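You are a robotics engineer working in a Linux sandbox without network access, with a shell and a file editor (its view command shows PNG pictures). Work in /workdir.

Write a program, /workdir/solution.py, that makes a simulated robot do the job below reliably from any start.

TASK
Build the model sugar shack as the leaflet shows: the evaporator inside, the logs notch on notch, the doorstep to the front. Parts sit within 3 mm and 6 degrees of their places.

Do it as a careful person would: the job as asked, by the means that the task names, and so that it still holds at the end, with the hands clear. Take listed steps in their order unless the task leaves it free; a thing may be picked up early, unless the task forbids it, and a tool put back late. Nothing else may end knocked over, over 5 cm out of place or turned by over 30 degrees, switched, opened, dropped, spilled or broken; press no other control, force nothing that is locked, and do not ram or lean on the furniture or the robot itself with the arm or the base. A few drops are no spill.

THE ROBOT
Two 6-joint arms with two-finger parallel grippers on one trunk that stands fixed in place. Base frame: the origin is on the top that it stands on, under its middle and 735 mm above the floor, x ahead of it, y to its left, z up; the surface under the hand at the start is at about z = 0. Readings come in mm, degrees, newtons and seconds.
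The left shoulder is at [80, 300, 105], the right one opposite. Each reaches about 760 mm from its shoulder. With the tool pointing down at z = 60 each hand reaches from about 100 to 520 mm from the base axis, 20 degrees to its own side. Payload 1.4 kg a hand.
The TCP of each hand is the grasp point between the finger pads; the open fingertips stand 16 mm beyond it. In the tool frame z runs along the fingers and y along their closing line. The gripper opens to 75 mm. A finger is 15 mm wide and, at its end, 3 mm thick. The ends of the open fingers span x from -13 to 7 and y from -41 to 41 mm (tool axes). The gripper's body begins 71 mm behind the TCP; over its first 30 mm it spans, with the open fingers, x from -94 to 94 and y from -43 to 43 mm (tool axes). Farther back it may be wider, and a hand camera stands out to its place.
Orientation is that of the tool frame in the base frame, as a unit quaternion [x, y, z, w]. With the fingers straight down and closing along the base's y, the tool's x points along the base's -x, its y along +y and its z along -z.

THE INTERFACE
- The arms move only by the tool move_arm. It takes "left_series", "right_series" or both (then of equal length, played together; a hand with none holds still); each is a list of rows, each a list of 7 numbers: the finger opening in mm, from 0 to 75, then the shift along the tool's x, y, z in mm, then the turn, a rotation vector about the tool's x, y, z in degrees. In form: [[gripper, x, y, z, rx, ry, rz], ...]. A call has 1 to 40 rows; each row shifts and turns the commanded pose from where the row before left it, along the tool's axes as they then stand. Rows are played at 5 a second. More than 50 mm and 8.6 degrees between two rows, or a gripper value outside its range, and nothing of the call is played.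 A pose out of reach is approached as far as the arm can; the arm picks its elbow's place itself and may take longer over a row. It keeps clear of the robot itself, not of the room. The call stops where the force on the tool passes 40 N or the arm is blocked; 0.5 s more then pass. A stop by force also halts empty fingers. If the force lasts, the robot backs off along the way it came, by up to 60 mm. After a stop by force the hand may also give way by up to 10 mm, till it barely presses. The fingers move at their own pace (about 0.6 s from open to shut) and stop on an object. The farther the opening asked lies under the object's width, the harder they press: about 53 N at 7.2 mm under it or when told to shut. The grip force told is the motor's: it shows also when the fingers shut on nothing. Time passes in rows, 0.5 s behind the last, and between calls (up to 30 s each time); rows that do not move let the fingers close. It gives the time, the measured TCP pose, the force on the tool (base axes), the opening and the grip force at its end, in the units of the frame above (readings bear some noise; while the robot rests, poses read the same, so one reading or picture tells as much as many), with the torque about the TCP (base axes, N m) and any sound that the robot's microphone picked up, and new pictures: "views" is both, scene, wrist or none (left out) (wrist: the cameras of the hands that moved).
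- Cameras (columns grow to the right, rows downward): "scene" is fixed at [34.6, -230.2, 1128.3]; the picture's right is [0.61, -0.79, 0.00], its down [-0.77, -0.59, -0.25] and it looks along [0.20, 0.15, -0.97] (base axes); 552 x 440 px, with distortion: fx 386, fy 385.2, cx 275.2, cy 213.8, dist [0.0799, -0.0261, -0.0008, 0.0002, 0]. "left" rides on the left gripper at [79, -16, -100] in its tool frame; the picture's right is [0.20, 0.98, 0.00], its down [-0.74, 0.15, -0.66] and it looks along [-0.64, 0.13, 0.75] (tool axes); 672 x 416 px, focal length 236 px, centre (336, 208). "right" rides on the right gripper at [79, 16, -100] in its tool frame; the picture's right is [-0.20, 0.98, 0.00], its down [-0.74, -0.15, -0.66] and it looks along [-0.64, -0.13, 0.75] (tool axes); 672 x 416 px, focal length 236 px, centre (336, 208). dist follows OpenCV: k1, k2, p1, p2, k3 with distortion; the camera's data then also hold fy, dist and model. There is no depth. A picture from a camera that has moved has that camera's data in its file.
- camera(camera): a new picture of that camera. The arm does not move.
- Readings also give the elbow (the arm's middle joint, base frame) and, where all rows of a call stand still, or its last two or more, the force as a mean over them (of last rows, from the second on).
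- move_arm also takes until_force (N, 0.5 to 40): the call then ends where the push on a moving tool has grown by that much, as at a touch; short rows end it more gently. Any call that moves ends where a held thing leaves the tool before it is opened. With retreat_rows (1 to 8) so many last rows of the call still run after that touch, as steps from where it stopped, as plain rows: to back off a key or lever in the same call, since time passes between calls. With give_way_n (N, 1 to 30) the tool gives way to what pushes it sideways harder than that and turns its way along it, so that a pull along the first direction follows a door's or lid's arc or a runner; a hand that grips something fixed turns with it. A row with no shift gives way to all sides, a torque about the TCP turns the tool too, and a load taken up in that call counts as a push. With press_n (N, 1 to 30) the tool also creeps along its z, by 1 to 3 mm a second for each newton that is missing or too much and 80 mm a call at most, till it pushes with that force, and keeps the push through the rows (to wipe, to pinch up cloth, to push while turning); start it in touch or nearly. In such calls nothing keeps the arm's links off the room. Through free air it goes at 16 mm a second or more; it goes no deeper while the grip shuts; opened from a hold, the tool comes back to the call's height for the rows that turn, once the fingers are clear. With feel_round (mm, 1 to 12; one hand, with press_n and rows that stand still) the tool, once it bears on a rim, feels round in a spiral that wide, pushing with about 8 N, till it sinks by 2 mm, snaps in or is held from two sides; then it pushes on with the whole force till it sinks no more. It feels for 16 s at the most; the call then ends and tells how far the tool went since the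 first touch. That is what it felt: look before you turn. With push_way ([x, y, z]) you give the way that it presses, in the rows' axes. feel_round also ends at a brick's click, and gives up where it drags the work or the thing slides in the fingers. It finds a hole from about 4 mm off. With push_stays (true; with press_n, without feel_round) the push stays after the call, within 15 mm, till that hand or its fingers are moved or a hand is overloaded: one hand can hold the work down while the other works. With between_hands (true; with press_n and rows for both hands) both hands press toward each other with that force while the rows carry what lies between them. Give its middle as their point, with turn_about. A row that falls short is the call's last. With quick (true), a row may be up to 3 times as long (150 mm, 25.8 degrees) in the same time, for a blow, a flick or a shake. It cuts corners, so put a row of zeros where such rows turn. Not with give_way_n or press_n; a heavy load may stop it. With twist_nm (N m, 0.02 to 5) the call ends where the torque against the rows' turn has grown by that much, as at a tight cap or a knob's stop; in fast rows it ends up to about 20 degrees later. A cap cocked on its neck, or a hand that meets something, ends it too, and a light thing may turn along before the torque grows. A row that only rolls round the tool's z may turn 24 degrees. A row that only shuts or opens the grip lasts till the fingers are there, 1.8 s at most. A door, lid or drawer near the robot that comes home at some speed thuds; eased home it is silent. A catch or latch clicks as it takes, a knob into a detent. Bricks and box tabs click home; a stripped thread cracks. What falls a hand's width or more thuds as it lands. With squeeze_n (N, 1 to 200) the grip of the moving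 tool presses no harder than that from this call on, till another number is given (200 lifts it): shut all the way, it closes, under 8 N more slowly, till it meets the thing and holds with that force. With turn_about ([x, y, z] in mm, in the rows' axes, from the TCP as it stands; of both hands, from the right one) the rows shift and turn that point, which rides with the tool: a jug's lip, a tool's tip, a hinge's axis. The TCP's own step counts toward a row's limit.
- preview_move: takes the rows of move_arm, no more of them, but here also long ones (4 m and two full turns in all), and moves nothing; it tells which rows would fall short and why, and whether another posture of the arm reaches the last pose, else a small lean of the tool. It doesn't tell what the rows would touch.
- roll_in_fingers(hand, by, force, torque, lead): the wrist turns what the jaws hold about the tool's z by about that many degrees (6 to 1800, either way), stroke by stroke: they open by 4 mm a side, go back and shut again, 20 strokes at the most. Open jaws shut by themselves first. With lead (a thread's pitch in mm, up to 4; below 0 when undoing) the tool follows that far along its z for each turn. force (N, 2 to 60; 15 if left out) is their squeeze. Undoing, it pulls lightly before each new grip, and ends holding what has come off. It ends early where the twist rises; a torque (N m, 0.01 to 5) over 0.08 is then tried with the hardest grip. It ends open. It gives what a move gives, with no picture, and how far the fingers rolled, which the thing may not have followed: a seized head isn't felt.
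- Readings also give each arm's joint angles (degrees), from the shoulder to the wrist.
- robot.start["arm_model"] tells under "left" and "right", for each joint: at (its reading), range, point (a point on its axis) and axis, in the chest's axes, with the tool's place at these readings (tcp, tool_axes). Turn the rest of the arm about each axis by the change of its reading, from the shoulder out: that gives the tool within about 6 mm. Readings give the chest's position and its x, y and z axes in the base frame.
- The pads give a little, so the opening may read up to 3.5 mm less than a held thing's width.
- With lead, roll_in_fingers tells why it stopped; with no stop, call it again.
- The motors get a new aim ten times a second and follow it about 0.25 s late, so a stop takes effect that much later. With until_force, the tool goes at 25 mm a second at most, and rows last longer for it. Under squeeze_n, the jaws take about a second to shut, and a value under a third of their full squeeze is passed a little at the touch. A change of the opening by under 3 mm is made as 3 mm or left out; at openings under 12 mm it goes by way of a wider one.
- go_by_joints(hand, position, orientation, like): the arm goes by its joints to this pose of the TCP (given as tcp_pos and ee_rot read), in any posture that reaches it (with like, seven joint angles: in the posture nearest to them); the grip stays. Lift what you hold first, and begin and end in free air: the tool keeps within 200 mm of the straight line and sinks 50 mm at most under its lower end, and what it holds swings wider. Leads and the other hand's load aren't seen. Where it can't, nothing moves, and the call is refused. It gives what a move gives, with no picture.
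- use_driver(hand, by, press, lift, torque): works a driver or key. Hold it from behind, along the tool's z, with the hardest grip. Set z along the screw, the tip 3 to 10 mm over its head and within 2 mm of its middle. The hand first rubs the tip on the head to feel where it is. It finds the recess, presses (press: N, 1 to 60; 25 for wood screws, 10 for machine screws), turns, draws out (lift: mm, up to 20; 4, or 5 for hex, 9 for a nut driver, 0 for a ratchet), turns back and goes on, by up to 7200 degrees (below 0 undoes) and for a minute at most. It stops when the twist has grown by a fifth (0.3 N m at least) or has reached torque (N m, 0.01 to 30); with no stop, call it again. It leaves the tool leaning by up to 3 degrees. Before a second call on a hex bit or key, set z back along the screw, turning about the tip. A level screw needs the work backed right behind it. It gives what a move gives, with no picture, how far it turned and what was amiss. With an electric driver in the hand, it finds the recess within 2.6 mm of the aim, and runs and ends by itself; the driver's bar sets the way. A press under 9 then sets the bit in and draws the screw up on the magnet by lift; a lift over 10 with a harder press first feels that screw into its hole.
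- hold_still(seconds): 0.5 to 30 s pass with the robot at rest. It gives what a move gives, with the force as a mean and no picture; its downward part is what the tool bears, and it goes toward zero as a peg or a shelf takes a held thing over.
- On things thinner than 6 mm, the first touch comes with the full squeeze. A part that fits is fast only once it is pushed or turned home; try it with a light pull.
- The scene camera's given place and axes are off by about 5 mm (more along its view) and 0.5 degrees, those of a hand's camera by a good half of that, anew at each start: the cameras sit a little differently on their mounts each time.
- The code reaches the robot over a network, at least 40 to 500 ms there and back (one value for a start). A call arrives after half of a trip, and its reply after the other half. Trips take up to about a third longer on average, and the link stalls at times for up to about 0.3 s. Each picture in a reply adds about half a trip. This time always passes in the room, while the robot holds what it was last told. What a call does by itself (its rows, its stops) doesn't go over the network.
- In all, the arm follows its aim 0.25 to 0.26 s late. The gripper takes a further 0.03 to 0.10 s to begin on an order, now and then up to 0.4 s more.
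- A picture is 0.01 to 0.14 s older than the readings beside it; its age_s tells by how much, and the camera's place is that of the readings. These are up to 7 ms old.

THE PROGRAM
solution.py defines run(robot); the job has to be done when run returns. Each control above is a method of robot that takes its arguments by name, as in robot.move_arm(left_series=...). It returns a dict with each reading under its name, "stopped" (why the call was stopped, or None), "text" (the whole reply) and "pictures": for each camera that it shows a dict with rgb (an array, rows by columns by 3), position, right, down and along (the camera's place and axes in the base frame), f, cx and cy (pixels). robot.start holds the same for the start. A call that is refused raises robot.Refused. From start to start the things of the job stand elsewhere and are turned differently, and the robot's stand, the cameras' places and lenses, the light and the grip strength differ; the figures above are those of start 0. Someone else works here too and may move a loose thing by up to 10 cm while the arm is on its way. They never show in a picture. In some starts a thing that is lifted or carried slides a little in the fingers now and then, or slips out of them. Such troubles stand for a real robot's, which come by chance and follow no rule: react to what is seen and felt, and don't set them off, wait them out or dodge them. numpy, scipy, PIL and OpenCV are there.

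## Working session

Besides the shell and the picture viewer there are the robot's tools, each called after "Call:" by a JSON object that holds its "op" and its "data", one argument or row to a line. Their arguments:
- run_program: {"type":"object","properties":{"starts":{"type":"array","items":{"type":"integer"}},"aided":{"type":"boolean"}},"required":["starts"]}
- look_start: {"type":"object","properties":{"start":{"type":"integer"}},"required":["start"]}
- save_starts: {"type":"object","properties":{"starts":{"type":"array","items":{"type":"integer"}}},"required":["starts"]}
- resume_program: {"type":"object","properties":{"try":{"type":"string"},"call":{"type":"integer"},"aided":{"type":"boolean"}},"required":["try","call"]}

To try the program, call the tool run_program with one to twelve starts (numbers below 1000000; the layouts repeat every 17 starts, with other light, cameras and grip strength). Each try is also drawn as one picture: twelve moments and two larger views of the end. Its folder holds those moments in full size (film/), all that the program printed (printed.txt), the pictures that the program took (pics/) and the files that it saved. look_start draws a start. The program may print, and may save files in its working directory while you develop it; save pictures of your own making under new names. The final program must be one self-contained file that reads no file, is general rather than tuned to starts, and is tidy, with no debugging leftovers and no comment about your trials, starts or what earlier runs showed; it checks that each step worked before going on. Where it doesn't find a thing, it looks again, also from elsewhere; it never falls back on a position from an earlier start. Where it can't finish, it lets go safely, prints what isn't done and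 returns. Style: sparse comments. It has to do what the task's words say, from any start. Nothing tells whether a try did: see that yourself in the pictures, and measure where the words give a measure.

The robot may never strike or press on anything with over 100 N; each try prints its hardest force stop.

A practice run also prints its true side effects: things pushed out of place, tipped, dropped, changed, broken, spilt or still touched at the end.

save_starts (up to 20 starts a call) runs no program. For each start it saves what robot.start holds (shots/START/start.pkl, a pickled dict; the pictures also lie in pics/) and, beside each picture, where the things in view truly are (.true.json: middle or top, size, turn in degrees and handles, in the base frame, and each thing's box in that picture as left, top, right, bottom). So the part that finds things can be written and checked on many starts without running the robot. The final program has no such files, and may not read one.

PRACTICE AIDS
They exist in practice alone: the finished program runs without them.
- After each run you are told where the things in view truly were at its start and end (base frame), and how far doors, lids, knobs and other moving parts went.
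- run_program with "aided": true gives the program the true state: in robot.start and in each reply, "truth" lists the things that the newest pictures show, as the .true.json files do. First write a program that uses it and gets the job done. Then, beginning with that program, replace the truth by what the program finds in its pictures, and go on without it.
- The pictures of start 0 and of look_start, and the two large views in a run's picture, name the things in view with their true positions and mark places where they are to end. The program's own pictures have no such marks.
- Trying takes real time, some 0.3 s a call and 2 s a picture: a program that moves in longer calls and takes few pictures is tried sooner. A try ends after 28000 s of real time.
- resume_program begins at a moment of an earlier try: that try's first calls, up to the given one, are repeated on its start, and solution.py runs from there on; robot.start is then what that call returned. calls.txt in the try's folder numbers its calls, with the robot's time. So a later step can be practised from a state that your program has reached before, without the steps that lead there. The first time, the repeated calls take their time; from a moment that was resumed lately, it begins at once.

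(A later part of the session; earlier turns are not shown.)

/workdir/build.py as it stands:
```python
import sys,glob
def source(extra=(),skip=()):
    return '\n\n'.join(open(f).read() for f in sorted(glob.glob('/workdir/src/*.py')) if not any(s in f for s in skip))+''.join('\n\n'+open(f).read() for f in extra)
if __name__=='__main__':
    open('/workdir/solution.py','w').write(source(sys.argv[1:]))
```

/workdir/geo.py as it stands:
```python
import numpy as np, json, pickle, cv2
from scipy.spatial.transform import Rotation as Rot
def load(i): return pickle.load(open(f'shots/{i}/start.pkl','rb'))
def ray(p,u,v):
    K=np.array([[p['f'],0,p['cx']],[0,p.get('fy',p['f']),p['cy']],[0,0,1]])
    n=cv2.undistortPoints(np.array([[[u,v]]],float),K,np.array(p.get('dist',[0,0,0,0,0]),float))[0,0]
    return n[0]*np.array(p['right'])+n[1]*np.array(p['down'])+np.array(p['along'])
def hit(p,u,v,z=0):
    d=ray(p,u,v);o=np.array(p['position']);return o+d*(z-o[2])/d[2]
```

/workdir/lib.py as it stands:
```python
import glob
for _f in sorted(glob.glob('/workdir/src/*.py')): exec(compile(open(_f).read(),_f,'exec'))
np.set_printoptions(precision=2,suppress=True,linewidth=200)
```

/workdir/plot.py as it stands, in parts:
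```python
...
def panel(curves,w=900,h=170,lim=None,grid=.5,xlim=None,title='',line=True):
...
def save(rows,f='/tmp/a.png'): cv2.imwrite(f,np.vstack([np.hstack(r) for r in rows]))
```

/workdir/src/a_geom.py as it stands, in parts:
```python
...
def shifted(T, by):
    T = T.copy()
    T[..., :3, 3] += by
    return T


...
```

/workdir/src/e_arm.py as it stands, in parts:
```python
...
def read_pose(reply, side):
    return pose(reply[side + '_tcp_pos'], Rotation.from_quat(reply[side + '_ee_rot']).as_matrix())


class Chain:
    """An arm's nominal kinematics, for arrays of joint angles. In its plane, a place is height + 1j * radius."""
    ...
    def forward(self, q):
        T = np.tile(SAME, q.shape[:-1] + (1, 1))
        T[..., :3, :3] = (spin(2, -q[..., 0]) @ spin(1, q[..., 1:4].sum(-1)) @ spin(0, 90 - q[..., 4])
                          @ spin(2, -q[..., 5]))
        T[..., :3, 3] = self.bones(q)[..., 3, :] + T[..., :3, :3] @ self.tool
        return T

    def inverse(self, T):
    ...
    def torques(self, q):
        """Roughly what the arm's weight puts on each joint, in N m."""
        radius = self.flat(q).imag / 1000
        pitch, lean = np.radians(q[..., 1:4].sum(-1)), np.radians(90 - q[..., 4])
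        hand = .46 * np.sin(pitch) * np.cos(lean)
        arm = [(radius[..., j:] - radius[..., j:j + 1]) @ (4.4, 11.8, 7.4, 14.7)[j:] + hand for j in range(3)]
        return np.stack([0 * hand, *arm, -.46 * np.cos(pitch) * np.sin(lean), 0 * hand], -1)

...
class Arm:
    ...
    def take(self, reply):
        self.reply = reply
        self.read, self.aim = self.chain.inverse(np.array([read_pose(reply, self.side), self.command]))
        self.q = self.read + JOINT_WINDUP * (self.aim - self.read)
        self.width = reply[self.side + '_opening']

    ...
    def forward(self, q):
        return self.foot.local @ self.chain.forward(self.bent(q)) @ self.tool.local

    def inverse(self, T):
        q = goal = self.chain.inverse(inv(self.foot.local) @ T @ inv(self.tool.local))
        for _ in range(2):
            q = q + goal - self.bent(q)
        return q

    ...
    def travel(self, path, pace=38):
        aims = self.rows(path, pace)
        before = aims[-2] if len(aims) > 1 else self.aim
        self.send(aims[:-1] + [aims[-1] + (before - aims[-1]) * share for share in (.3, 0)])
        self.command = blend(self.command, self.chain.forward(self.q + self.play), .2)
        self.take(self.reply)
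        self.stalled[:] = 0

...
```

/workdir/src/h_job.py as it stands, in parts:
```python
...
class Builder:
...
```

```bash
cd /workdir && cat runs/014_start0/trace.txt
```

```text
tiny0.002 dt0.8 dq [ 0.   0.9 -1.6  0.1  0.   0. ] lag [ 0.   1.6 -2.5  1.3  0.4  0.6] [ 1.24  2.9  -0.81]
tiny0.002 dt0.8 dq [0. 0. 0. 0. 0. 0.] lag [ 0.   1.6 -2.5  1.3  0.4  0.6] [ 1.24  2.79 -0.84]
tiny0.002 dt0.8 dq [0. 0. 0. 0. 0. 0.] lag [ 0.   1.6 -2.5  1.3  0.4  0.6] [ 1.24  2.8  -0.81]
tiny0.002 dt0.9 dq [0. 0. 0. 0. 0. 0.] lag [ 0.   1.6 -2.5  1.3  0.4  0.6] [ 1.24  2.79 -0.94]
tiny0.002 dt0.8 dq [0. 0. 0. 0. 0. 0.] lag [ 0.   1.6 -2.5  1.3  0.4  0.6] [ 1.24  2.7  -0.91]
tiny0.002 dt0.8 dq [0. 0. 0. 0. 0. 0.] lag [ 0.   1.6 -2.5  1.3  0.4  0.6] [ 1.24  2.69 -0.94]
tiny0.002 dt0.9 dq [0.  0.1 0.  0.  0.  0. ] lag [ 0.   1.5 -2.5  1.3  0.4  0.6] [ 1.24  2.7  -0.91]
tiny0.002 dt0.8 dq [0. 0. 0. 0. 0. 0.] lag [ 0.   1.5 -2.5  1.3  0.4  0.6] [ 1.24  2.59 -1.04]
tiny0.02 dt0.8 dq [ 0.   0.  -0.1  0.   0.   0.1] lag [ 0.   1.5 -2.4  1.3  0.4  0.5] [ 1.24  2.6  -1.01]
tiny0.02 dt0.8 dq [ 0.   0.3 -0.6  0.2  0.   0. ] lag [ 0.02  1.22 -1.78  1.12  0.42  0.52] [ 0.59  1.37 -1.49]
tiny0.02 dt0.8 dq [ 0.   0.5 -0.9  0.5  0.   0. ] lag [ 0.   0.7 -0.9  0.6  0.4  0.5] [ 0.04  0.9  -1.51]
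tiny0.02 dt0.9 dq [ 0.   0.4 -0.8  0.3  0.   0.1] lag [ 0.02  0.32 -0.08  0.32  0.42  0.42] [-0.91  0.57 -2.29]
tiny0.02 dt0.8 dq [ 0.   0.2 -0.4  0.3  0.   0. ] lag [0.  0.1 0.3 0.  0.4 0.4] [-0.46  0.2  -2.61]
tiny0.02 dt0.8 dq [0. 0. 0. 0. 0. 0.] lag [0.02 0.12 0.32 0.02 0.42 0.42] [-0.41  0.07 -2.89]
tiny0.02 dt0.8 dq [0. 0. 0. 0. 0. 0.] lag [0.  0.1 0.3 0.  0.4 0.4] [-0.66  0.3  -2.71]
tiny0.02 dt0.9 dq [0. 0. 0. 0. 0. 0.] lag [0.02 0.12 0.32 0.02 0.42 0.42] [-0.61  0.17 -2.99]
row dt0.8 dq [0. 0. 0. 0. 0. 0.] lag [ 0.    0.4  -0.06  0.3   0.4   0.4 ] [-0.64  0.33 -3.6 ]
row dt0.9 dq [ 0.1  0.6 -0.9  0.7  0.2  0. ] lag [-0.1   0.1   0.48 -0.1   0.2   0.4 ] [-0.73  0.35 -3.21]
row dt0.8 dq [-0.1  0.   0.   0.   0.   0. ] lag [0.   0.4  0.12 0.2  0.2  0.4 ] [-0.31 -0.03 -4.11]
row dt0.8 dq [ 0.   1.6 -2.6  1.6  0.   0.1] lag [ 0.   -0.9   2.36 -1.1   0.2   0.3 ] [-0.81 -0.72 -3.41]
row dt0.8 dq [ 0.   0.  -0.1  0.1  0.  -0.1] lag [ 0.  -0.6  2.1 -0.9  0.2  0.4] [-0.6  -0.61 -5.22]
row dt0.9 dq [0.1 0.1 0.5 0.2 0.1 0.1] lag [-0.1  -0.4   1.24 -0.8   0.1   0.3 ] [-0.8   0.99 -2.23]
row dt0.8 dq [ 0.   0.1 -0.3  0.2  0.   0. ] lag [-0.1  -0.2   1.18 -0.7   0.1   0.3 ] [-0.5   0.69 -3.14]
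row dt0.8 dq [ 0.   0.4 -0.5  0.3  0.   0. ] lag [-0.1  -0.3   1.32 -0.7   0.1   0.3 ] [-0.5   0.58 -3.25]
row dt0.8 dq [0. 0. 0. 0. 0. 0.] lag [-0.1  -0.6   1.68 -1.    0.1   0.3 ] [-0.6   0.29 -2.64]
row dt0.8 dq [0. 0. 0. 0. 0. 0.] lag [-0.1  -0.9   2.04 -1.3   0.1   0.3 ] [-0.5   0.29 -1.63]
row dt0.8 dq [-0.1 -0.2  1.3 -1.   0.   0. ] lag [ 0.  -1.   1.1 -0.6  0.1  0.3] [-0.9  -0.71  3.68]
row dt0.9 dq [0.  0.1 0.  0.1 0.  0. ] lag [ 0.   -1.4   1.46 -1.    0.1   0.3 ] [-0.61 -0.82  4.69]
row dt0.8 dq [ 0.  -0.1  0.  -0.2  0.1  0. ] lag [ 0.   -1.6   1.82 -1.1   0.    0.3 ] [-0.81 -1.53  5.09]
row dt0.8 dq [0. 0. 0. 0. 0. 0.] lag [ 0.   -1.9   2.18 -1.4   0.    0.3 ] [-0.93 -1.55  6.19]
row dt0.8 dq [ 0.  -0.7  1.1 -1.   0.   0. ] lag [ 0.   -1.5   1.44 -0.7   0.    0.3 ] [-1.44 -2.17  5.3 ]
row dt0.9 dq [ 0.  -0.3  0.4 -0.1  0.   0. ] lag [ 0.  -1.5  1.4 -0.9  0.   0.3] [-0.46 -1.2   5.99]
j1 dt0.8 dq [ 0.   0.  -0.1  0.  -0.2  0.1] lag [ 0.2 -1.5  1.5 -0.9  0.2  0.2] [ 0.39 -2.05  5.29]
j1 dt0.9 dq [0.2 0.  0.1 0.  0.1 0.1] lag [ 0.2 -1.5  1.4 -0.9  0.1  0.1] [ 0.44 -2.3   5.49]
j1 dt0.8 dq [ 0.  -0.1  0.   0.   0.   0. ] lag [ 0.4 -1.4  1.4 -0.9  0.1  0.1] [ 1.39 -2.95  5.29]
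j1 dt0.8 dq [ 0.2 -0.5  0.8 -0.5  0.  -0.1] lag [ 0.4 -0.9  0.6 -0.4  0.1  0.2] [ 1.73 -2.41  4.59]
j1 dt0.8 dq [ 0.3 -0.1  0.2 -0.1  0.   0. ] lag [ 0.3 -0.8  0.4 -0.3  0.1  0.2] [ 1.57 -2.18  4.79]
j1 dt0.8 dq [ 0.3 -0.1  0.3 -0.1  0.1  0.1] lag [ 0.2 -0.7  0.1 -0.2  0.   0.1] [ 1.2  -1.35  5.09]
j1 dt0.9 dq [ 0.1 -0.1  0.   0.   0.   0. ] lag [ 0.3 -0.6  0.1 -0.2  0.   0.1] [ 2.03 -1.92  4.99]
j1 dt0.8 dq [ 0.1  0.1 -1.3  0.8 -0.2 -0.1] lag [ 0.4 -0.7  1.4 -1.   0.2  0.2] [ 2.86 -1.8  -0.41]
gbj dt0.8 dq [ 0.2  0.   0.1 -0.1  0.1  0.2] lag [ 0.32 -0.4   0.94 -0.6   0.4   0.3 ] [ 1.89 -0.72 -0.46]
gbj dt0.9 dq [0.3 0.  0.3 0.  0.5 0.3] lag [ 0.14 -0.1   0.28 -0.3   0.2   0.3 ] [ 0.82  0.05 -0.51]
gbj dt0.8 dq [ 0.1  0.   0.2 -0.1  0.   0.2] lag [ 0.16  0.2  -0.28  0.1   0.5   0.4 ] [ 0.85  0.22 -0.17]
gbj dt0.8 dq [ 0.1  0.2 -0.4  0.4  0.5  0.3] lag [ 0.18  0.3  -0.24 -0.    0.3   0.4 ] [ 1.37  0.38 -0.92]
gbj dt0.8 dq [ 0.1  0.3 -0.9  0.5  0.   0.2] lag [ 0.2  0.3  0.3 -0.2  0.6  0.5] [ 1.19  0.54 -3.47]
gbj dt0.9 dq [0.2 0.1 0.1 0.  0.6 0.2] lag [ 0.12  0.5  -0.16  0.1   0.3   0.6 ] [ 1.5   0.4  -3.22]
gbj dt0.8 dq [ 0.1 -0.1  0.   0.   0.2  0.4] lag [ 0.14  0.9  -0.52  0.4   0.4   0.5 ] [ 1.31  0.46 -4.28]
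gbj dt0.8 dq [ 0.   0.9 -1.   0.8  0.2  0.1] lag [ 0.26  0.3   0.12 -0.1   0.5   0.7 ] [ 1.72  0.31 -2.73]
gbj dt0.9 dq [ 0.1  0.3 -0.4  0.4  0.3  0.8] lag [ 0.28  0.3   0.16 -0.2   0.5   0.2 ] [ 1.43  0.15 -2.98]
gbj dt0.8 dq [0.3 0.  0.  0.  0.5 0.3] lag [ 0.1  0.6 -0.2  0.1  0.3  0.2] [ 1.03  0.7  -4.23]
gbj dt0.8 dq [ 0.   0.  -0.1  0.   0.  -0.1] lag [-0.02  0.3   0.26 -0.2  -0.   -0.  ] [ 0.83  0.95 -3.18]
gbj dt0.9 dq [-0.1  0.   0.4 -0.4 -0.1 -0.2] lag [-0.04 -0.    0.22 -0.1  -0.2  -0.1 ] [ 0.62 -0.29 -1.03]
gbj dt0.8 dq [-0.1  0.   0.   0.   0.   0. ] lag [-0.06 -0.3   0.58 -0.4  -0.5  -0.4 ] [ 0.81 -0.64  0.02]
gbj dt0.8 dq [-0.1  0.   0.6 -0.4 -0.6  0. ] lag [-0.08 -0.6   0.34 -0.3  -0.2  -0.7 ] [-0.4  -0.5   3.38]
gbj dt0.8 dq [ 0.   0.   0.   0.  -0.3 -0.6] lag [-0.2 -0.9  0.7 -0.6 -0.2 -0.4] [-0.91  0.24  4.13]
gbj dt0.9 dq [-0.2 -0.5  1.  -0.7 -0.3 -0.3] lag [-0.12 -0.7   0.06 -0.2  -0.2  -0.4 ] [-1.03 -0.02  5.38]
gbj dt0.8 dq [-0.1  0.   0.   0.  -0.3 -0.3] lag [-0.14 -1.    0.42 -0.5  -0.2  -0.4 ] [-0.65  0.02  5.93]
gbj dt0.9 dq [-0.1  0.  -0.1  0.  -0.2 -0.2] lag [-0.16 -1.3   0.88 -0.8  -0.3  -0.5 ] [-0.58 -0.15  6.79]
gbj dt0.8 dq [-0.2 -0.8  0.9 -0.7 -0.5 -0.2] lag [-0.08 -0.8   0.34 -0.4  -0.1  -0.6 ] [-1.01 -0.32  4.84]
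gbj dt0.8 dq [-0.1 -0.2  0.3 -0.2 -0.3 -0.2] lag [-0.1 -0.9  0.4 -0.5 -0.1 -0.7] [-1.24 -0.2   5.29]
gbj dt1.0 dq [ 0.1  0.   0.   0.   0.1 -0.3] lag [-0.08 -0.6   0.04 -0.2   0.1  -0.1 ] [-0.81 -0.12  4.44]
gbj dt0.8 dq [ 0.1  0.   0.  -0.1  0.1  0. ] lag [-0.06 -0.3  -0.32  0.2   0.3   0.2 ] [-0.98  0.25  3.79]
gbj dt0.8 dq [0.  0.  0.  0.  0.2 0.2] lag [ 0.06 -0.   -0.68  0.5   0.4   0.3 ] [-0.45  0.02  2.93]
gbj dt0.9 dq [ 0.1  0.  -0.3  0.4  0.4  0. ] lag [ 0.08  0.3  -0.74  0.4   0.3   0.6 ] [0.67 0.28 1.18]
gbj dt0.8 dq [ 0.   0.1 -0.9  0.4  0.   0.3] lag [ 0.2  0.5 -0.2  0.3  0.6  0.6] [ 0.59  0.14 -3.17]
gbj dt0.8 dq [0.  0.  0.  0.  0.3 0.7] lag [ 0.32  0.8  -0.56  0.6   0.6   0.2 ] [ 1.   -0.4  -4.02]
gbj dt0.8 dq [0.3 0.  0.  0.  0.7 0.1] lag [ 0.14  1.1  -0.92  0.9   0.2   0.4 ] [ 1.11 -0.14 -4.58]
gbj dt0.8 dq [ 0.1  0.5 -0.1  0.3  0.2  0.2] lag [ 0.16  0.9  -1.18  0.9   0.3   0.5 ] [ 1.02  0.01 -1.53]
gbj dt0.9 dq [ 0.1  0.3 -0.5  0.4  0.1  0.3] lag [ 0.18  0.9  -1.04  0.8   0.5   0.5 ] [ 0.93 -0.05 -2.78]
gbj dt0.8 dq [ 0.1  1.1 -1.7  1.2  0.2  0.2] lag [ 0.2  0.1  0.3 -0.1  0.6  0.6] [ 0.73 -0.1  -2.23]
time_s: 62.9
left_tcp_pos: [343.6, 679.8, 204.9]
left_ee_rot: [0.73, -0.64, -0.124, -0.205]
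left_force: [-5.7, -6.0, -5.4]
left_wrist_torque: [-0.01, -0.06, -0.05]
left_opening: 75.0
left_grasp_force: 0.0
left_joint angles: [-52.4, 37.9, 0.0, 36.1, 81.1, 102.4, 42.4]
left_elbow: [171.0, 444.1, 313.0]
right_tcp_pos: [397.3, -295.3, 125.5]
right_ee_rot: [0.001, 1.0, 0.003, -0.005]
right_force: [0.7, -1.0, -0.8]
right_wrist_torque: [0.02, -0.01, -0.01]
right_opening: 75.0
right_grasp_force: 0.1
right_joint angles: [0.5, 25.2, 0.0, 73.7, 81.7, 89.6, 0.6]
right_elbow: [191.9, -299.1, 344.0]
chest position: [0.1, -0.0, 105.1]
chest axes: [[1.0, 0.0, 0.0], [0.0, 1.0, 0.0], [0.0, 0.0, 1.0]]
```

```bash
cd /workdir && cat > x_id3.py <<'E'
def run(robot):
    import sys,pickle;sys.path.insert(0,'/workdir')
    B=Builder(robot);rng=np.random.default_rng(abs(int(robot.start['left_force'][0]*10)));out=[]
    for a in B.arms: a.travel([a.q-(0,20,0,0,0,0)])
    for a in B.arms: a.travel([a.parking])
    for arm in B.arms:
        M=np.array([arm.sign,1,1,1,arm.sign,arm.sign]);O=np.array([0,0,0,0,90-90*arm.sign,0])
        J=lambda o:np.array(o[arm.side+'_joint angles'])[[0,1,3,4,5,6]]*M+O
        def gbj(a):
            T=arm.chain.forward(a);j=a*M+O
            o=robot.go_by_joints(hand=arm.side,position=T[:3,3].tolist(),orientation=Rotation.from_matrix(T[:3,:3]).as_quat().tolist(),like=[*j[:2],0,*j[2:]])
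            arm.command=T;arm.take(o);return o
        for q0 in ([-20,-5,100,62,90,0],[-30,10,80,62,70,20],[-50,22,58,76,110,38]):
            q0=np.array(q0,float)*M+O;arm.travel([q0]);T0=arm.chain.forward(q0);o=gbj(q0);aim=q0
            r=np.array([.17,.55,.5,.35,.35,.4])
            for k in range(2):
                T=shifted(T0,np.r_[rng.normal(0,2,2),0])
                for z in (0,0,-10,-18,-24,-28,-30,-30,-30,-32,-34,-36,-38,-38,-35,-30,-22,-10,0):
                    g=arm.chain.inverse(shifted(T,z*Z));q=J(o);e=g-q
                    a=g+np.sign(e)*(abs(e)>.07)*r*rng.uniform(.7,1.4,6)
                    o2=gbj(a);out.append(dict(side=arm.side,q=q,aim0=aim,goal=g,aim=a,q2=J(o2),tq=arm.chain.torques(q),z=z,err=o2[arm.side+'_tcp_pos']-arm.chain.forward(g)[:3,3],dt=o2['time_s']-o['time_s'],fk=o2[arm.side+'_tcp_pos']-arm.chain.forward(J(o2))[:3,3],F=o2[arm.side+'_force']));o=o2;aim=a
        arm.travel([arm.parking])
    pickle.dump(out,open('out.pkl','wb'))
E
python3 build.py x_id3.py
```

```text
(no output)
```

Call:
{"op": "run_program", "data": {
  "starts": [0,3,7]
}}

```text
start 0: the program ran to its end; ended at 228 s after 246 calls; force stops 0; side effects: none; picture: runs/015_start0/film.png
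truly, at the start (base frame, mm): model base middle [340.0, 75.0, 15.0], turned -1.0 degrees; short log middle [295.0, 372.0, 9.0], turned -8.0 degrees; short log middle [504.0, 378.0, 9.0], turned 0.0 degrees; long log middle [177.0, 240.0, 9.0], turned -96.0 degrees; long log middle [304.0, 263.0, 9.0], turned 99.0 degrees; short log middle [327.0, 424.0, 9.0], turned 5.0 degrees; short log middle [468.0, 413.0, 9.0], turned 1.0 degrees; long log middle [353.0, 251.0, 9.0], turned -91.0 degrees; long log middle [419.0, 262.0, 9.0], turned -85.0 degrees; short log middle [268.0, 489.0, 9.0], turned 1.0 degrees; short log middle [511.0, 493.0, 9.0], turned 8.0 degrees; long log middle [461.0, 248.0, 9.0], turned -90.0 degrees; long log middle [503.0, 225.0, 9.0], turned -90.0 degrees; gable middle [489.0, -298.0, 24.0], turned -165.0 degrees; gable middle [484.0, -405.0, 24.0], turned 77.0 degrees; red roof middle [410.0, -110.0, 33.0], turned -5.0 degrees
truly, at the end (base frame, mm): model base middle [340.0, 75.0, 15.0], turned -1.0 degrees; short log middle [295.0, 372.0, 9.0], turned -8.0 degrees; short log middle [504.0, 378.0, 9.0], turned 0.0 degrees; long log middle [177.0, 240.0, 9.0], turned -96.0 degrees; long log middle [304.0, 263.0, 9.0], turned 99.0 degrees; short log middle [327.0, 424.0, 9.0], turned 5.0 degrees; short log middle [468.0, 413.0, 9.0], turned 1.0 degrees; long log middle [353.0, 251.0, 9.0], turned -91.0 degrees; long log middle [419.0, 262.0, 9.0], turned -85.0 degrees; short log middle [268.0, 489.0, 9.0], turned 1.0 degrees; short log middle [511.0, 493.0, 9.0], turned 8.0 degrees; long log middle [461.0, 248.0, 9.0], turned -90.0 degrees; long log middle [503.0, 225.0, 9.0], turned -90.0 degrees; gable middle [489.0, -298.0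, 24.0], turned -165.0 degrees; gable middle [484.0, -405.0, 24.0], turned 77.0 degrees; red roof middle [410.0, -110.0, 33.0], turned -5.0 degrees

start 3: the program ran to its end; ended at 264 s after 246 calls; force stops 0; side effects: none; picture: runs/015_start3/film.png
truly, at the start (base frame, mm): model base middle [363.0, 77.0, 15.0], turned -7.0 degrees; short log middle [183.0, 370.0, 9.0], turned 14.0 degrees; short log middle [398.0, 404.0, 9.0], turned 1.0 degrees; long log middle [176.0, 252.0, 9.0], turned -100.0 degrees; long log middle [266.0, 309.0, 9.0], turned -88.0 degrees; short log middle [258.0, 454.0, 9.0], turned -14.0 degrees; short log middle [448.0, 469.0, 9.0], turned -8.0 degrees; long log middle [310.0, 299.0, 9.0], turned -93.0 degrees; long log middle [375.0, 291.0, 9.0], turned -89.0 degrees; short log middle [202.0, 527.0, 9.0], turned 15.0 degrees; short log middle [483.0, 536.0, 9.0], turned 23.0 degrees; long log middle [424.0, 301.0, 9.0], turned -92.0 degrees; long log middle [469.0, 295.0, 9.0], turned -91.0 degrees; gable middle [249.0, -335.0, 24.0], turned -37.0 degrees; gable middle [27.0, -157.0, 24.0], turned 129.0 degrees; red roof middle [367.0, -120.0, 33.0], turned -90.0 degrees
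truly, at the end (base frame, mm): model base middle [363.0, 77.0, 15.0], turned -7.0 degrees; short log middle [398.0, 404.0, 9.0], turned 1.0 degrees; long log middle [176.0, 252.0, 9.0], turned -100.0 degrees; long log middle [266.0, 309.0, 9.0], turned -88.0 degrees; short log middle [258.0, 454.0, 9.0], turned -14.0 degrees; short log middle [448.0, 469.0, 9.0], turned -8.0 degrees; long log middle [310.0, 299.0, 9.0], turned -93.0 degrees; long log middle [375.0, 291.0, 9.0], turned -89.0 degrees; short log middle [202.0, 527.0, 9.0], turned 15.0 degrees; short log middle [483.0, 536.0, 9.0], turned 23.0 degrees; long log middle [424.0, 301.0, 9.0], turned -92.0 degrees; long log middle [469.0, 295.0, 9.0], turned -91.0 degrees; gable middle [249.0, -335.0, 24.0], turned -37.0 degrees; gable middle [27.0, -157.0, 24.0], turned 129.0 degrees; red roof middle [367.0, -120.0, 33.0], turned -90.0 degrees; white cupola middle [103.0, 51.0, 15.0], turned 130.0 degrees

start 7: the program ran to its end; ended at 206 s after 246 calls; force stops 0; side effects: none; picture: runs/015_start7/film.png
truly, at the start (base frame, mm): model base middle [304.0, 21.0, 15.0], turned -33.0 degrees; short log middle [204.0, 368.0, 9.0], turned 4.0 degrees; short log middle [536.0, 373.0, 9.0], turned 8.0 degrees; long log middle [194.0, 260.0, 9.0], turned -109.0 degrees; long log middle [283.0, 237.0, 9.0], turned -84.0 degrees; short log middle [334.0, 393.0, 9.0], turned 6.0 degrees; short log middle [469.0, 423.0, 9.0], turned 1.0 degrees; long log middle [366.0, 251.0, 9.0], turned -81.0 degrees; long log middle [422.0, 263.0, 9.0], turned -93.0 degrees; short log middle [271.0, 471.0, 9.0], turned -146.0 degrees; short log middle [409.0, 515.0, 9.0], turned -153.0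 degrees; long log middle [467.0, 255.0, 9.0], turned -94.0 degrees; long log middle [526.0, 209.0, 9.0], turned -87.0 degrees; gable middle [422.0, -433.0, 24.0], turned 65.0 degrees; gable middle [657.0, -413.0, 24.0], turned 38.0 degrees; red roof middle [454.0, -214.0, 33.0], turned -103.0 degrees
truly, at the end (base frame, mm): model base middle [304.0, 21.0, 15.0], turned -33.0 degrees; short log middle [204.0, 368.0, 9.0], turned 4.0 degrees; short log middle [536.0, 373.0, 9.0], turned 8.0 degrees; long log middle [194.0, 260.0, 9.0], turned -109.0 degrees; long log middle [283.0, 237.0, 9.0], turned -84.0 degrees; short log middle [334.0, 393.0, 9.0], turned 6.0 degrees; short log middle [469.0, 423.0, 9.0], turned 1.0 degrees; long log middle [366.0, 251.0, 9.0], turned -81.0 degrees; long log middle [422.0, 263.0, 9.0], turned -93.0 degrees; short log middle [271.0, 471.0, 9.0], turned -146.0 degrees; short log middle [409.0, 515.0, 9.0], turned -153.0 degrees; long log middle [467.0, 255.0, 9.0], turned -94.0 degrees; long log middle [526.0, 209.0, 9.0], turned -87.0 degrees; gable middle [422.0, -433.0, 24.0], turned 65.0 degrees; gable middle [657.0, -413.0, 24.0], turned 38.0 degrees; red roof middle [454.0, -214.0, 33.0], turned -103.0 degrees
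```

```bash
cd /workdir && cat > an6.py <<'E'
import pickle,numpy as np,glob,plot,sys
np.set_printoptions(precision=2,suppress=True,linewidth=200)
D=[pickle.load(open(f,'rb')) for f in sorted(glob.glob('runs/%s*/out.pkl'%sys.argv[1]))]
A=lambda d,k:np.array([x[k] for x in d])
al=sum(D,[]);print('dt',np.percentile(A(al,'dt'),[5,50,95,100]),'fk',A(al,'fk').mean(0),A(al,'fk').std(0))
e=A(al,'err').reshape(-1,19,3)
for k in range(19): print(al[k]['z'],e[:,k].mean(0),np.sqrt((e[:,k]**2).mean(0)))
rows=[]
for j in range(6):
    pre=(A(al,'aim')-A(al,'q'))[:,j];post=(A(al,'aim')-A(al,'q2'))[:,j];c=np.arange(len(al))//38%3+1
    rows.append([plot.panel([(pre.clip(-3,3),post,c)],w=800,lim=(-1.5,1.5),xlim=(-3,3),line=False,title='j%d post vs pre'%(j+1)),plot.panel([(np.arange(len(al)),post,c)],w=900,lim=(-1.5,1.5),line=False)])
plot.save(rows)
E
python3 an6.py 015
```

```text
dt [0.7 0.8 1.  1.1] fk [ 4.19 -2.72  0.8 ] [9.56 6.6  1.89]
0 [ 0.06 -0.15 -1.07] [0.96 0.66 1.74]
0 [ 0.28  0.01 -0.41] [0.9  0.72 1.4 ]
-10 [ 0.11 -0.18 -1.01] [1.2  0.74 2.01]
-18 [ 0.29 -0.08 -0.91] [1.3  0.81 1.88]
-24 [ 0.13 -0.08 -0.57] [1.29 0.78 1.56]
-28 [-0.04 -0.16 -0.88] [1.36 0.73 1.67]
-30 [-0.07 -0.05 -1.06] [1.16 0.6  1.61]
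-30 [-0.02 -0.1  -1.04] [1.14 0.57 1.62]
-30 [ 0.23 -0.14 -0.63] [1.08 0.64 1.46]
-32 [ 0.25 -0.09 -0.33] [1.13 0.74 1.44]
-34 [-0.05 -0.19 -0.98] [1.1  0.69 1.65]
-36 [-0.07 -0.2  -0.72] [1.32 0.7  1.47]
-38 [-0.22 -0.06 -1.3 ] [1.17 0.81 1.86]
-38 [-0.15 -0.14 -0.98] [1.1  0.67 1.66]
-35 [ 0.07 -0.12 -1.68] [0.93 0.63 2.56]
-30 [ 0.03 -0.25 -1.45] [0.63 0.6  2.61]
-22 [ 0.1   0.21 -1.64] [0.64 0.58 2.35]
-10 [ 0.09 -0.09 -1.  ] [0.53 0.52 1.69]
0 [ 0.13  0.11 -0.98] [0.54 0.46 1.41]
```

View /tmp/a.png

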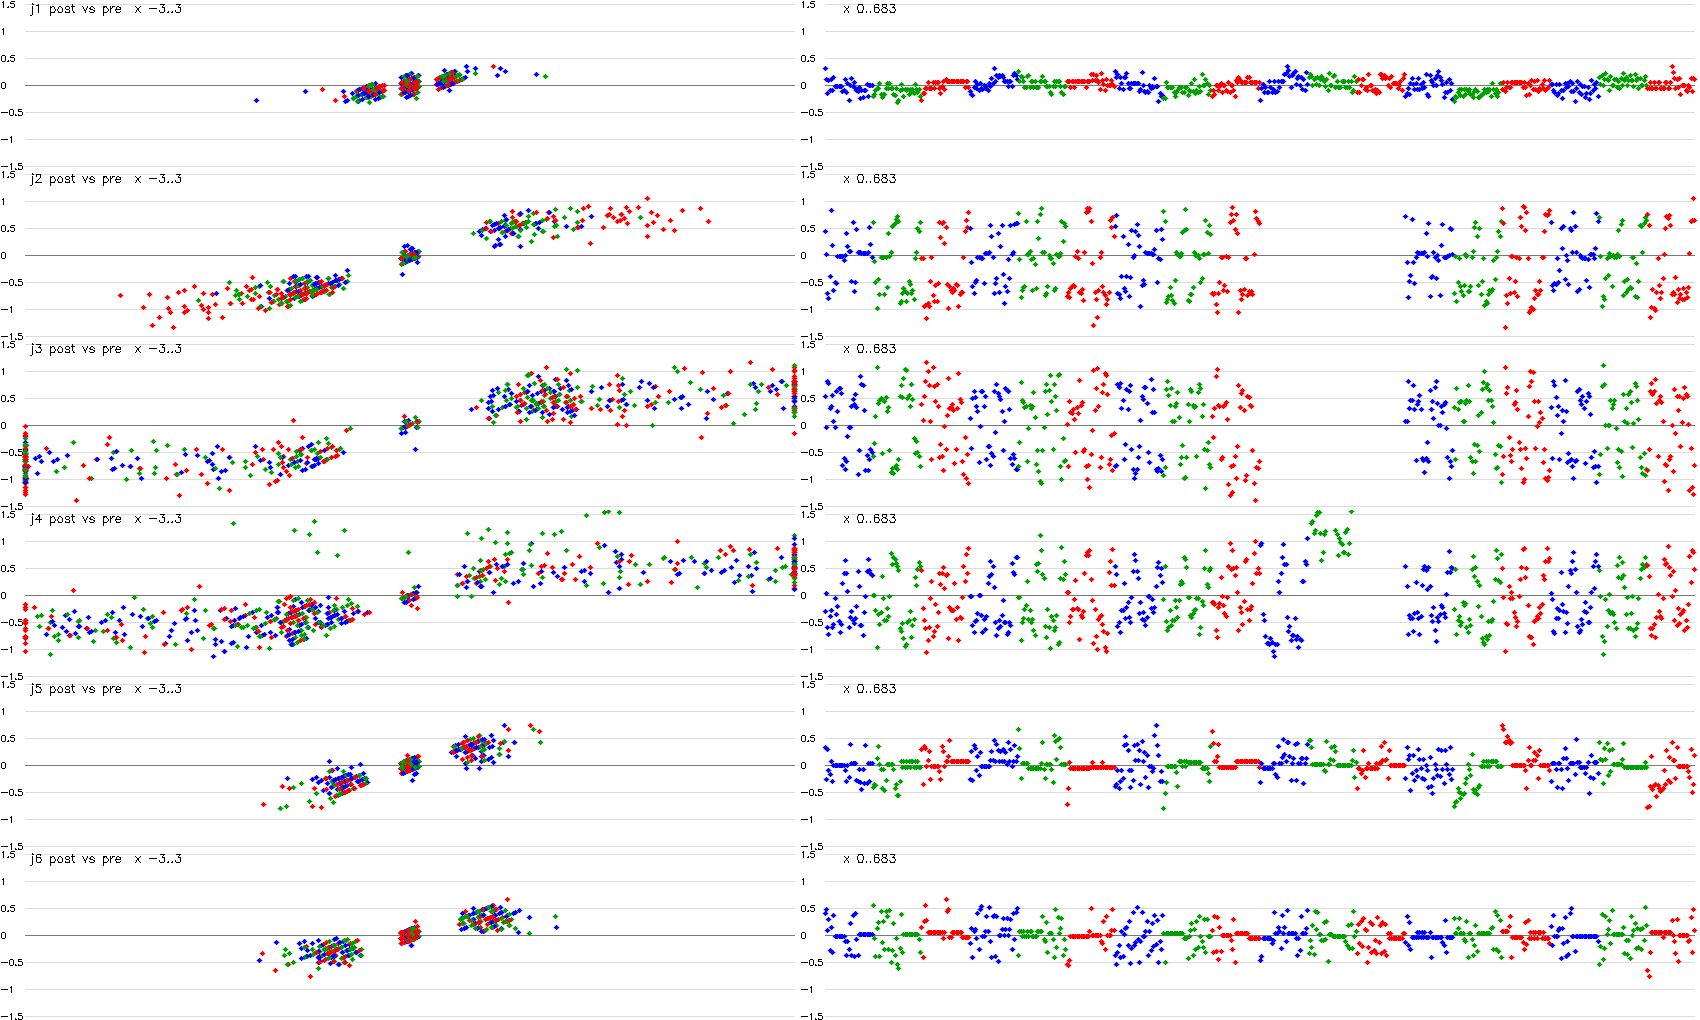

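```bash
cd /workdir && python3 - <<'E'
from lib import *
import geo
for i in range(17):
    st=geo.load(i)
    for side in ('left','right'):
        m=st['arm_model'][side];ch=Chain(m,np.array(st['chest position']))
        print(i,side,np.array(m['at']),ch.inverse(read_pose(st,side)),np.abs(ch.links),ch.tool) if i in(0,3,5,8) or abs(np.abs(ch.links)[1]-252)>1 else 0
for side in ('left','right'):
    m=geo.load(3)['arm_model'][side]
    for k in m: print(side,k,m[k])
E
```

```text
0 left [ 0.48 24.89  0.   73.8  81.72 89.73  0.6 ] [ 0.42 24.94 73.74 81.78 89.65  0.54] [264.02 252.2   74.02] [ 43.96  -0.09 166.32]
0 right [ 0.47 25.2   0.   73.69 81.7  89.57  0.58] [-0.52 25.16 73.77 81.64 90.35 -0.63] [264.02 252.18  74.  ] [ 44.02   0.05 166.28]
3 left [ 0.49 24.73  0.   77.41 78.31 89.63  0.52] [ 0.48 24.83 77.25 78.5  89.65  0.47] [263.99 252.31  74.1 ] [ 43.97  -0.03 166.26]
3 right [11.84 25.07  0.   74.27 81.59 89.59 11.81] [-11.85  33.68  61.16  86.12  90.44 -11.84] [260.22 231.09  73.97] [ 43.93   0.05 166.32]
5 left [ 0.5  24.93  0.   73.   82.48 89.69  0.65] [ 0.49 24.91 73.01 82.42 89.65  0.72] [264.01 252.22  74.02] [ 43.97   0.03 166.31]
5 right [ 0.5  25.53  0.   73.57 81.66 89.64 -0.15] [-0.49 25.64 73.4  81.77 90.35  0.2 ] [264.07 252.2   73.98] [ 43.95  -0.02 166.23]
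8 left [ 0.47 24.89  0.   73.68 81.84 89.7   0.55] [ 0.49 24.92 73.57 81.96 89.65  0.6 ] [264.02 252.25  74.02] [ 43.97  -0.04 166.31]
8 right [ 0.46 25.42  0.   73.67 81.71 89.49  0.58] [-0.39 25.44 73.62 81.74 90.58 -0.5 ] [264.04 252.22  74.06] [ 43.99  -0.04 166.29]
15 right [11.82 25.17  0.   74.09 81.73 89.75 11.79] [-11.83  33.7   61.09  86.22  90.21 -11.83] [260.19 231.18  74.03] [ 43.99  -0.08 166.27]
left at [0.49, 24.73, 0.0, 77.41, 78.31, 89.63, 0.52]
left range [[-148.0, 173.0], [-88.0, 118.0], [0.0, 0.0], [2.0, 175.0], [-88.0, 88.0], [2.0, 178.0], [-118.0, 118.0]]
left point [[60.0, 300.0, -40.9], [80.0, 299.8, 0.0], [80.0, 299.8, 0.0], [190.4, 298.8, 239.8], [442.6, 296.7, 247.0], [481.5, 296.4, 172.6], [441.7, 296.5, 137.7]]
left axis [[0.0, 0.0, -1.0], [0.0086, 1.0, 0.0], [0.0, 0.0, 0.0], [0.0086, 1.0, 0.0], [0.0086, 1.0, 0.0], [0.9999, -0.0086, -0.0078], [0.0079, 0.0065, 0.9999]]
left slides [False, False, False, False, False, False, False]
left tcp [396.7, 295.6, 7.0]
left tool_axes [[-1.0, -0.0005, 0.0079], [-0.0005, 1.0, -0.0065], [-0.0079, -0.0065, -0.9999]]
right at [11.84, 25.07, 0.0, 74.27, 81.59, 89.59, 11.81]
right range [[-148.0, 173.0], [-88.0, 118.0], [0.0, 0.0], [2.0, 175.0], [-88.0, 88.0], [2.0, 178.0], [-118.0, 118.0]]
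right point [[60.0, -300.0, -40.9], [79.6, -295.9, 0.0], [79.6, -295.9, 0.0], [189.1, -272.9, 239.2], [435.2, -221.3, 258.6], [472.7, -213.5, 184.0], [433.4, -221.5, 149.3]]
right axis [[0.0, 0.0, 1.0], [-0.2051, 0.9787, 0.0], [0.0, 0.0, 0.0], [-0.2051, 0.9787, 0.0], [-0.2051, 0.9787, 0.0], [-0.9786, -0.2051, 0.0163], [-0.0174, 0.0036, -0.9998]]
right slides [False, False, False, False, False, False, False]
right tcp [387.2, -221.0, 19.1]
right tool_axes [[-0.9999, -0.0003, 0.0174], [-0.0003, 1.0, 0.0036], [-0.0174, 0.0036, -0.9998]]
```

```bash
cd /workdir && cat > an7.py <<'E'
import pickle,numpy as np,glob,sys
np.set_printoptions(precision=2,suppress=True,linewidth=200)
D=[pickle.load(open(f,'rb')) for f in sorted(glob.glob('runs/%s*/out.pkl'%sys.argv[1]))]
A=lambda d,k:np.array([x[k] for x in d])
al=[x for x in sum(D,[]) if np.abs(x['fk']).max()<3];print(len(al),'fk',A(al,'fk').mean(0),A(al,'fk').std(0))
for z in (0,-10,-24,-30,-34,-38,-22): e=A([x for x in al if x['z']==z],'err');print(z,e.mean(0),e.std(0))
res=[]
for j in range(6):
    pre=(A(al,'aim')-A(al,'q'))[:,j];post=(A(al,'aim')-A(al,'q2'))[:,j];s=np.sign(pre);mv=abs(pre-post)>.12;use=abs(pre)>.1
    t=abs(A(al,'tq')[:,j]);big=np.clip(abs(pre)-.6,0,1.5);prev=(A(al,'aim0')-A(al,'q'))[:,j]
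    X=np.c_[s,s*t,np.ones(len(s)),t,s*big,prev][mv&use];c=np.linalg.lstsq(X,post[mv&use],rcond=None)[0]
    print('j',j+1,'s,s*t,1,t,s*big,prev',c.round(3),'sd',(post[mv&use]-X@c).std().round(2),'stuck share',1-mv[use].mean().round(2),'stuck |pre| 50/90',np.percentile(abs(pre[use&~mv]),[50,90]))
    r=np.zeros(len(al));r[mv&use]=post[mv&use]-X@c;res.append(r)
print(np.corrcoef(res))
E
python3 an7.py 015
```

```text
570 fk [-0.04  0.04 -0.  ] [0.24 0.23 0.28]
0 [ 0.07  0.01 -0.85] [0.64 0.57 1.18]
-10 [-0.17 -0.05 -1.08] [0.54 0.53 1.38]
-24 [-0.34  0.17 -0.66] [0.54 0.52 1.29]
-30 [-0.27 -0.01 -0.78] [0.57 0.54 1.09]
-34 [-0.4  -0.06 -0.86] [0.54 0.62 0.84]
-38 [-0.59  0.07 -1.1 ] [0.5  0.66 1.14]
-22 [ 0.05  0.28 -1.09] [0.59 0.48 1.09]
j 1 s,s*t,1,t,s*big,prev [ 0.09 -0.   -0.01  0.    0.28  0.24] sd 0.06 stuck share 0.31000000000000005 stuck |pre| 50/90 [0.28 0.33]
j 2 s,s*t,1,t,s*big,prev [ 0.31  0.03  0.02 -0.01  0.27 -0.09] sd 0.14 stuck share 0.33999999999999997 stuck |pre| 50/90 [0.73 0.93]
j 3 s,s*t,1,t,s*big,prev [-0.04  0.07 -0.31  0.04  0.16  0.01] sd 0.23 stuck share 0.09999999999999998 stuck |pre| 50/90 [0.75 0.99]
j 4 s,s*t,1,t,s*big,prev [ 0.28  0.05 -0.03  0.02  0.15  0.06] sd 0.2 stuck share 0.12 stuck |pre| 50/90 [0.56 0.85]
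j 5 s,s*t,1,t,s*big,prev [ 0.23  0.39 -0.01 -0.01  0.66  0.06] sd 0.11 stuck share 0.45999999999999996 stuck |pre| 50/90 [0.46 0.58]
j 6 s,s*t,1,t,s*big,prev [ 0.26  0.   -0.01  0.    0.33 -0.03] sd 0.11 stuck share 0.24 stuck |pre| 50/90 [0.5  0.63]
[[ 1.    0.01 -0.    0.    0.19  0.05]
 [ 0.01  1.   -0.53  0.49  0.01 -0.06]
 [-0.   -0.53  1.   -0.82 -0.01  0.05]
 [ 0.    0.49 -0.82  1.   -0.01 -0.05]
 [ 0.19  0.01 -0.01 -0.01  1.    0.11]
 [ 0.05 -0.06  0.05 -0.05  0.11  1.  ]]
```

```bash
cd /workdir && grep -v nudge runs/010_start0/trace.txt | cut -c1-200 | sed -n '78,140p'; tail -12 runs/010_start8/trace.txt | cut -c1-200
```

```text
       held fit m0.98 n165 tool-axes shift [-0.3   0.21 -0.82  0.16 -0.21 -0.08] belief shift [-0.37  0.08 -0.4   0.1  -0.08 -0.03]
  look #23 right call 96 shift [-0.57 -0.64  0.41 -0.08  0.01 -0.01] bas0.94 roo0.98 gab0.97 lon0.89 lon1.00 sho0.93 eva0.98 + [] - [] ? ['long log']
       base shift rel tool [ 0.09  0.53  0.02  0.06 -0.02 -0.03]
 PUT call 96
  travel right t162 4 to [334.  79.  73.] q [-55.  40.  61.  65.  74. -52.] err [-0.62  2.19  6.11]
       held fit m0.95 n168 tool-axes shift [-0.37 -0.33  0.73  0.29 -0.31 -0.27] belief shift [0. 0. 0. 0. 0. 0.]
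  look #24 right call 98 shift [-0.2   0.68 -0.96 -0.23 -0.09  0.12] lea0.93 bas0.87 roo0.94 gab0.99 gab0.96 lon1.00 lon0.96 lon0.95 lon0.99 lon0.94 sho0.97 + [] - [] ? []
       base shift rel tool [ 0.01 -0.45  1.06  0.21  0.11 -0.12]
       held fit m0.96 n169 tool-axes shift [ 0.05 -0.3   0.34  0.22  0.23 -0.17] belief shift [0. 0. 0. 0. 0. 0.]
  look #25 right call 103 shift [-0.57  0.38  0.17  0.09  0.16  0.06] lea0.97 bas0.86 roo0.94 gab0.95 gab1.00 lon0.99 lon0.97 lon0.95 lon0.89 lon0.98 sho0.97 + [] - [] ? []
       base shift rel tool [ 0.59 -0.6  -0.1  -0.09 -0.15 -0.06]
  LOWER True err [-0.58 -0.3   1.41  0.17  0.13  0.26]
  grip 34.4 -> 34.0 0.1
  look #26 right call 126 shift [-0.08 -0.38  0.04 -0.1  -0.11  0.02] lea0.93 bas0.88 roo0.97 gab0.94 gab0.95 lon0.98 lon0.94 lon0.95 lon0.96 lon0.99 sho0.96 + [] - [] ? []
       base shift rel tool [-0.23  0.45  0.03  0.12  0.12 -0.04]
  CHECK True m0.94 n149 share 1.0 [-1.48 -0.88  2.37 -0.97  0.43 -1.12]
STEP 2 short log t188 call 126
 PLAN short log left cost 0.3 at [324. 429.   9.] grasp [-0.  0. 12.] w 18 tilt 0 spot None cpu 0.5
  travel right t197 4 to [ 160. -599.  427.] q [ 70. -13.  63.  62.  90.  -0.] err [-2.57  3.36 -0.94]
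  travel left t201 1 to [328. 429.  48.] q [-23.  16. 105.  58.  91. -14.] err [ 3.64 -0.07  4.55]
  look #27 left call 129 shift [-1.42  0.44 -0.85 -0.23  0.22 -0.04] lea1.00 lon0.95 lon0.93 lon0.94 lon0.98 lon0.88 sho0.96 sho0.94 sho1.00 sho0.96 sho0.96 + [] - [] ? []
  grip 8 -> 16.5 45.7
       held fit m0.97 n212 tool-axes shift [ 0.58  0.18 -0.78  0.   -0.21  0.25] belief shift [ 0.28  0.13 -0.32 -0.03 -0.14  0.14]
  look #28 left call 141 shift [ 0.6  -0.37  0.15 -0.05  0.02 -0.16] lea1.00 lon0.97 lon0.91 lon0.93 lon0.97 lon0.95 sho0.93 sho0.96 sho0.97 + [] - [] ? []
 PUT call 141
  travel left t218 5 to [286.  77.  70.] q [ 50.  17.  97.  64.  90. -38.] err [ 0.6  -0.02  4.71]
       held fit m0.95 n213 tool-axes shift [ 0.43 -0.15 -1.13  0.29  0.56 -0.12] belief shift [0. 0. 0. 0. 0. 0.]
  look #29 left call 143 shift [-0.26  0.73 -2.36  0.04 -0.18  0.2 ] lea1.00 bas0.90 bar1.00 + [] - [] ? []
       base shift rel tool [-0.1  -0.31  2.19 -0.01  0.2  -0.17]
       held fit m0.95 n210 tool-axes shift [ 0.4  -0.17 -1.04  0.22  0.48 -0.07] belief shift [0. 0. 0. 0. 0. 0.]
  look #30 left call 147 shift [-0.27  0.39  0.04 -0.1   0.15 -0.07] lea1.00 bas0.92 + [] - [] ? []
       base shift rel tool [ 0.29 -0.23  0.07  0.12 -0.14  0.08]
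  LOWER True err [ 0.35  0.06 -1.79  0.23 -0.16  0.16]
  grip 29 -> 28.5 0.0
  look #31 left call 168 shift [ 0.38 -0.67  0.19  0.04 -0.08 -0.17] lea1.00 bas0.93 bar1.00 + [] - [] ? []
       base shift rel tool [-0.46  1.   -0.27 -0.03  0.08  0.18]
  CHECK True m0.93 n184 share 1.0 [-0.42 -0.11 -0.34 -2.17  0.49  0.38]
STEP 3 short log t241 call 168
 PLAN short log left cost 0.2 at [291. 377.   9.] grasp [-0.  0. 12.] w 18 tilt 0 spot None cpu 0.2
  travel left t245 3 to [293. 379.  49.] q [-14.   5. 118.  56.  91. -20.] err [2.04 2.45 6.02]
  grip 38 -> 37.5 0.1
  look #32 left call 171 shift [-1.09 -1.03 -0.66 -0.27  0.27 -0.  ] lea1.00 bas0.90 lon0.96 lon0.98 lon0.91 sho1.00 sho0.94 sho0.97 + [] - [] ? []
       base shift rel tool [ 1.38  1.17 -0.57  0.25 -0.27 -0.02]
 TROUBLE the short log does not lie as planned call 171
STEP 3 short log t247 call 171
 PLAN short log left cost 0.2 at [265. 496.   9.] grasp [ 0.  0. 12.] w 18 tilt 0 spot None cpu 0.1
  travel left t250 3 to [267. 497.  50.] q [-38.  12. 109.  58.  91. -34.] err [2.98 0.85 7.  ]
  look #33 left call 173 shift [-0.06  0.62  0.08 -0.12  0.01  0.05] lea1.00 lon0.93 lon0.96 lon0.93 lon0.95 lon0.96 sho0.91 + [] - [] ? []
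 TROUBLE the short log does not lie as planned call 173
STEP 3 short log t251 call 173
 PLAN short log left cost 0.3 at [465. 416.   9.] grasp [ 0.  0. 12.] w 18 tilt 0 spot None cpu 0.2
  travel left t254 4 to [465. 417.  54.] q [-14.  45.  58.  75.  91. -11.] err [-0.09  0.88 11.12]
  look #34 left call 175 shift [0.61 0.66 0.66 0.15 0.28 0.09] lea0.87 lon0.99 lon0.94 lon0.95 sho0.95 sho0.97 sho0.94 + [] - [] ? []
  grip 8 -> 16.5 49.1
       held fit m0.97 n210 tool-axes shift [ 0.15  0.14  0.2  -0.03 -0.02  0.22] belief shift [ 0.14  0.07  0.1  -0.04  0.01  0.16]
  look #35 left call 189 shift [ 0.08 -0.87  0.91 -0.2   0.26 -0.1 ] lea1.00 lon0.98 lon1.00 lon0.94 sho0.97 sho0.96 sho0.97 + [] - [] ? []
 PUT call 189
  travel left t272 4 to [394.  75.  65.] q [ 39.  37.  69.  73.  90. -49.] err [ 1.64  0.56 -1.19]
       held fit m0.97 n207 tool-axes shift [ 0.23 -0.19 -0.77  0.23  0.67 -0.09] belief shift [0. 0. 0. 0. 0. 0.]
  look #36 left call 191 shift [ 0.12  2.1  -1.12 -0.51  0.09  0.02] lea0.90 bas0.85 bar0.97 lon0.85 + [] - [] ? []
       base shift rel tool [-0.01 -1.17  1.03  0.53 -0.1  -0.01]
       held fit m0.92 n204 tool-axes shift [ 0.19 -0.27 -0.61  0.22  0.68 -0.01] belief shift [0. 0. 0. 0. 0. 0.]
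  look #37 left call 196 shift [-0.41 -0.31 -0.26 -0.02  0.06 -0.05] lea1.00 bas0.85 bar0.99 lon0.90 + [] - [] ? []
 PLAN door left cost 0.2 at [ 229. -171.    0.] grasp [-0.  6. 44.] w 29.6 tilt 20 spot None cpu 0.0
 TROUBLE the left arm finds no free way call 22
STEP 0 door t54 call 22
 PLAN door left cost 0.2 at [ 229. -171.    0.] grasp [-0.  6. 44.] w 29.6 tilt 20 spot None cpu 0.0
 TROUBLE the left arm finds no free way call 22
STEP 0 door t54 call 22
 PLAN door left cost 0.2 at [ 229. -171.    0.] grasp [-0.  6. 44.] w 29.6 tilt 20 spot None cpu 0.0
 TROUBLE the left arm finds no free way call 22
STEP 0 door t54 call 22
 PLAN door left cost 0.2 at [ 229. -171.    0.] grasp [-0.  6. 44.] w 29.6 tilt 20 spot None cpu 0.0
 TROUBLE the left arm finds no free way call 22
END t54 calls 22 pics 9 cpu 16
```

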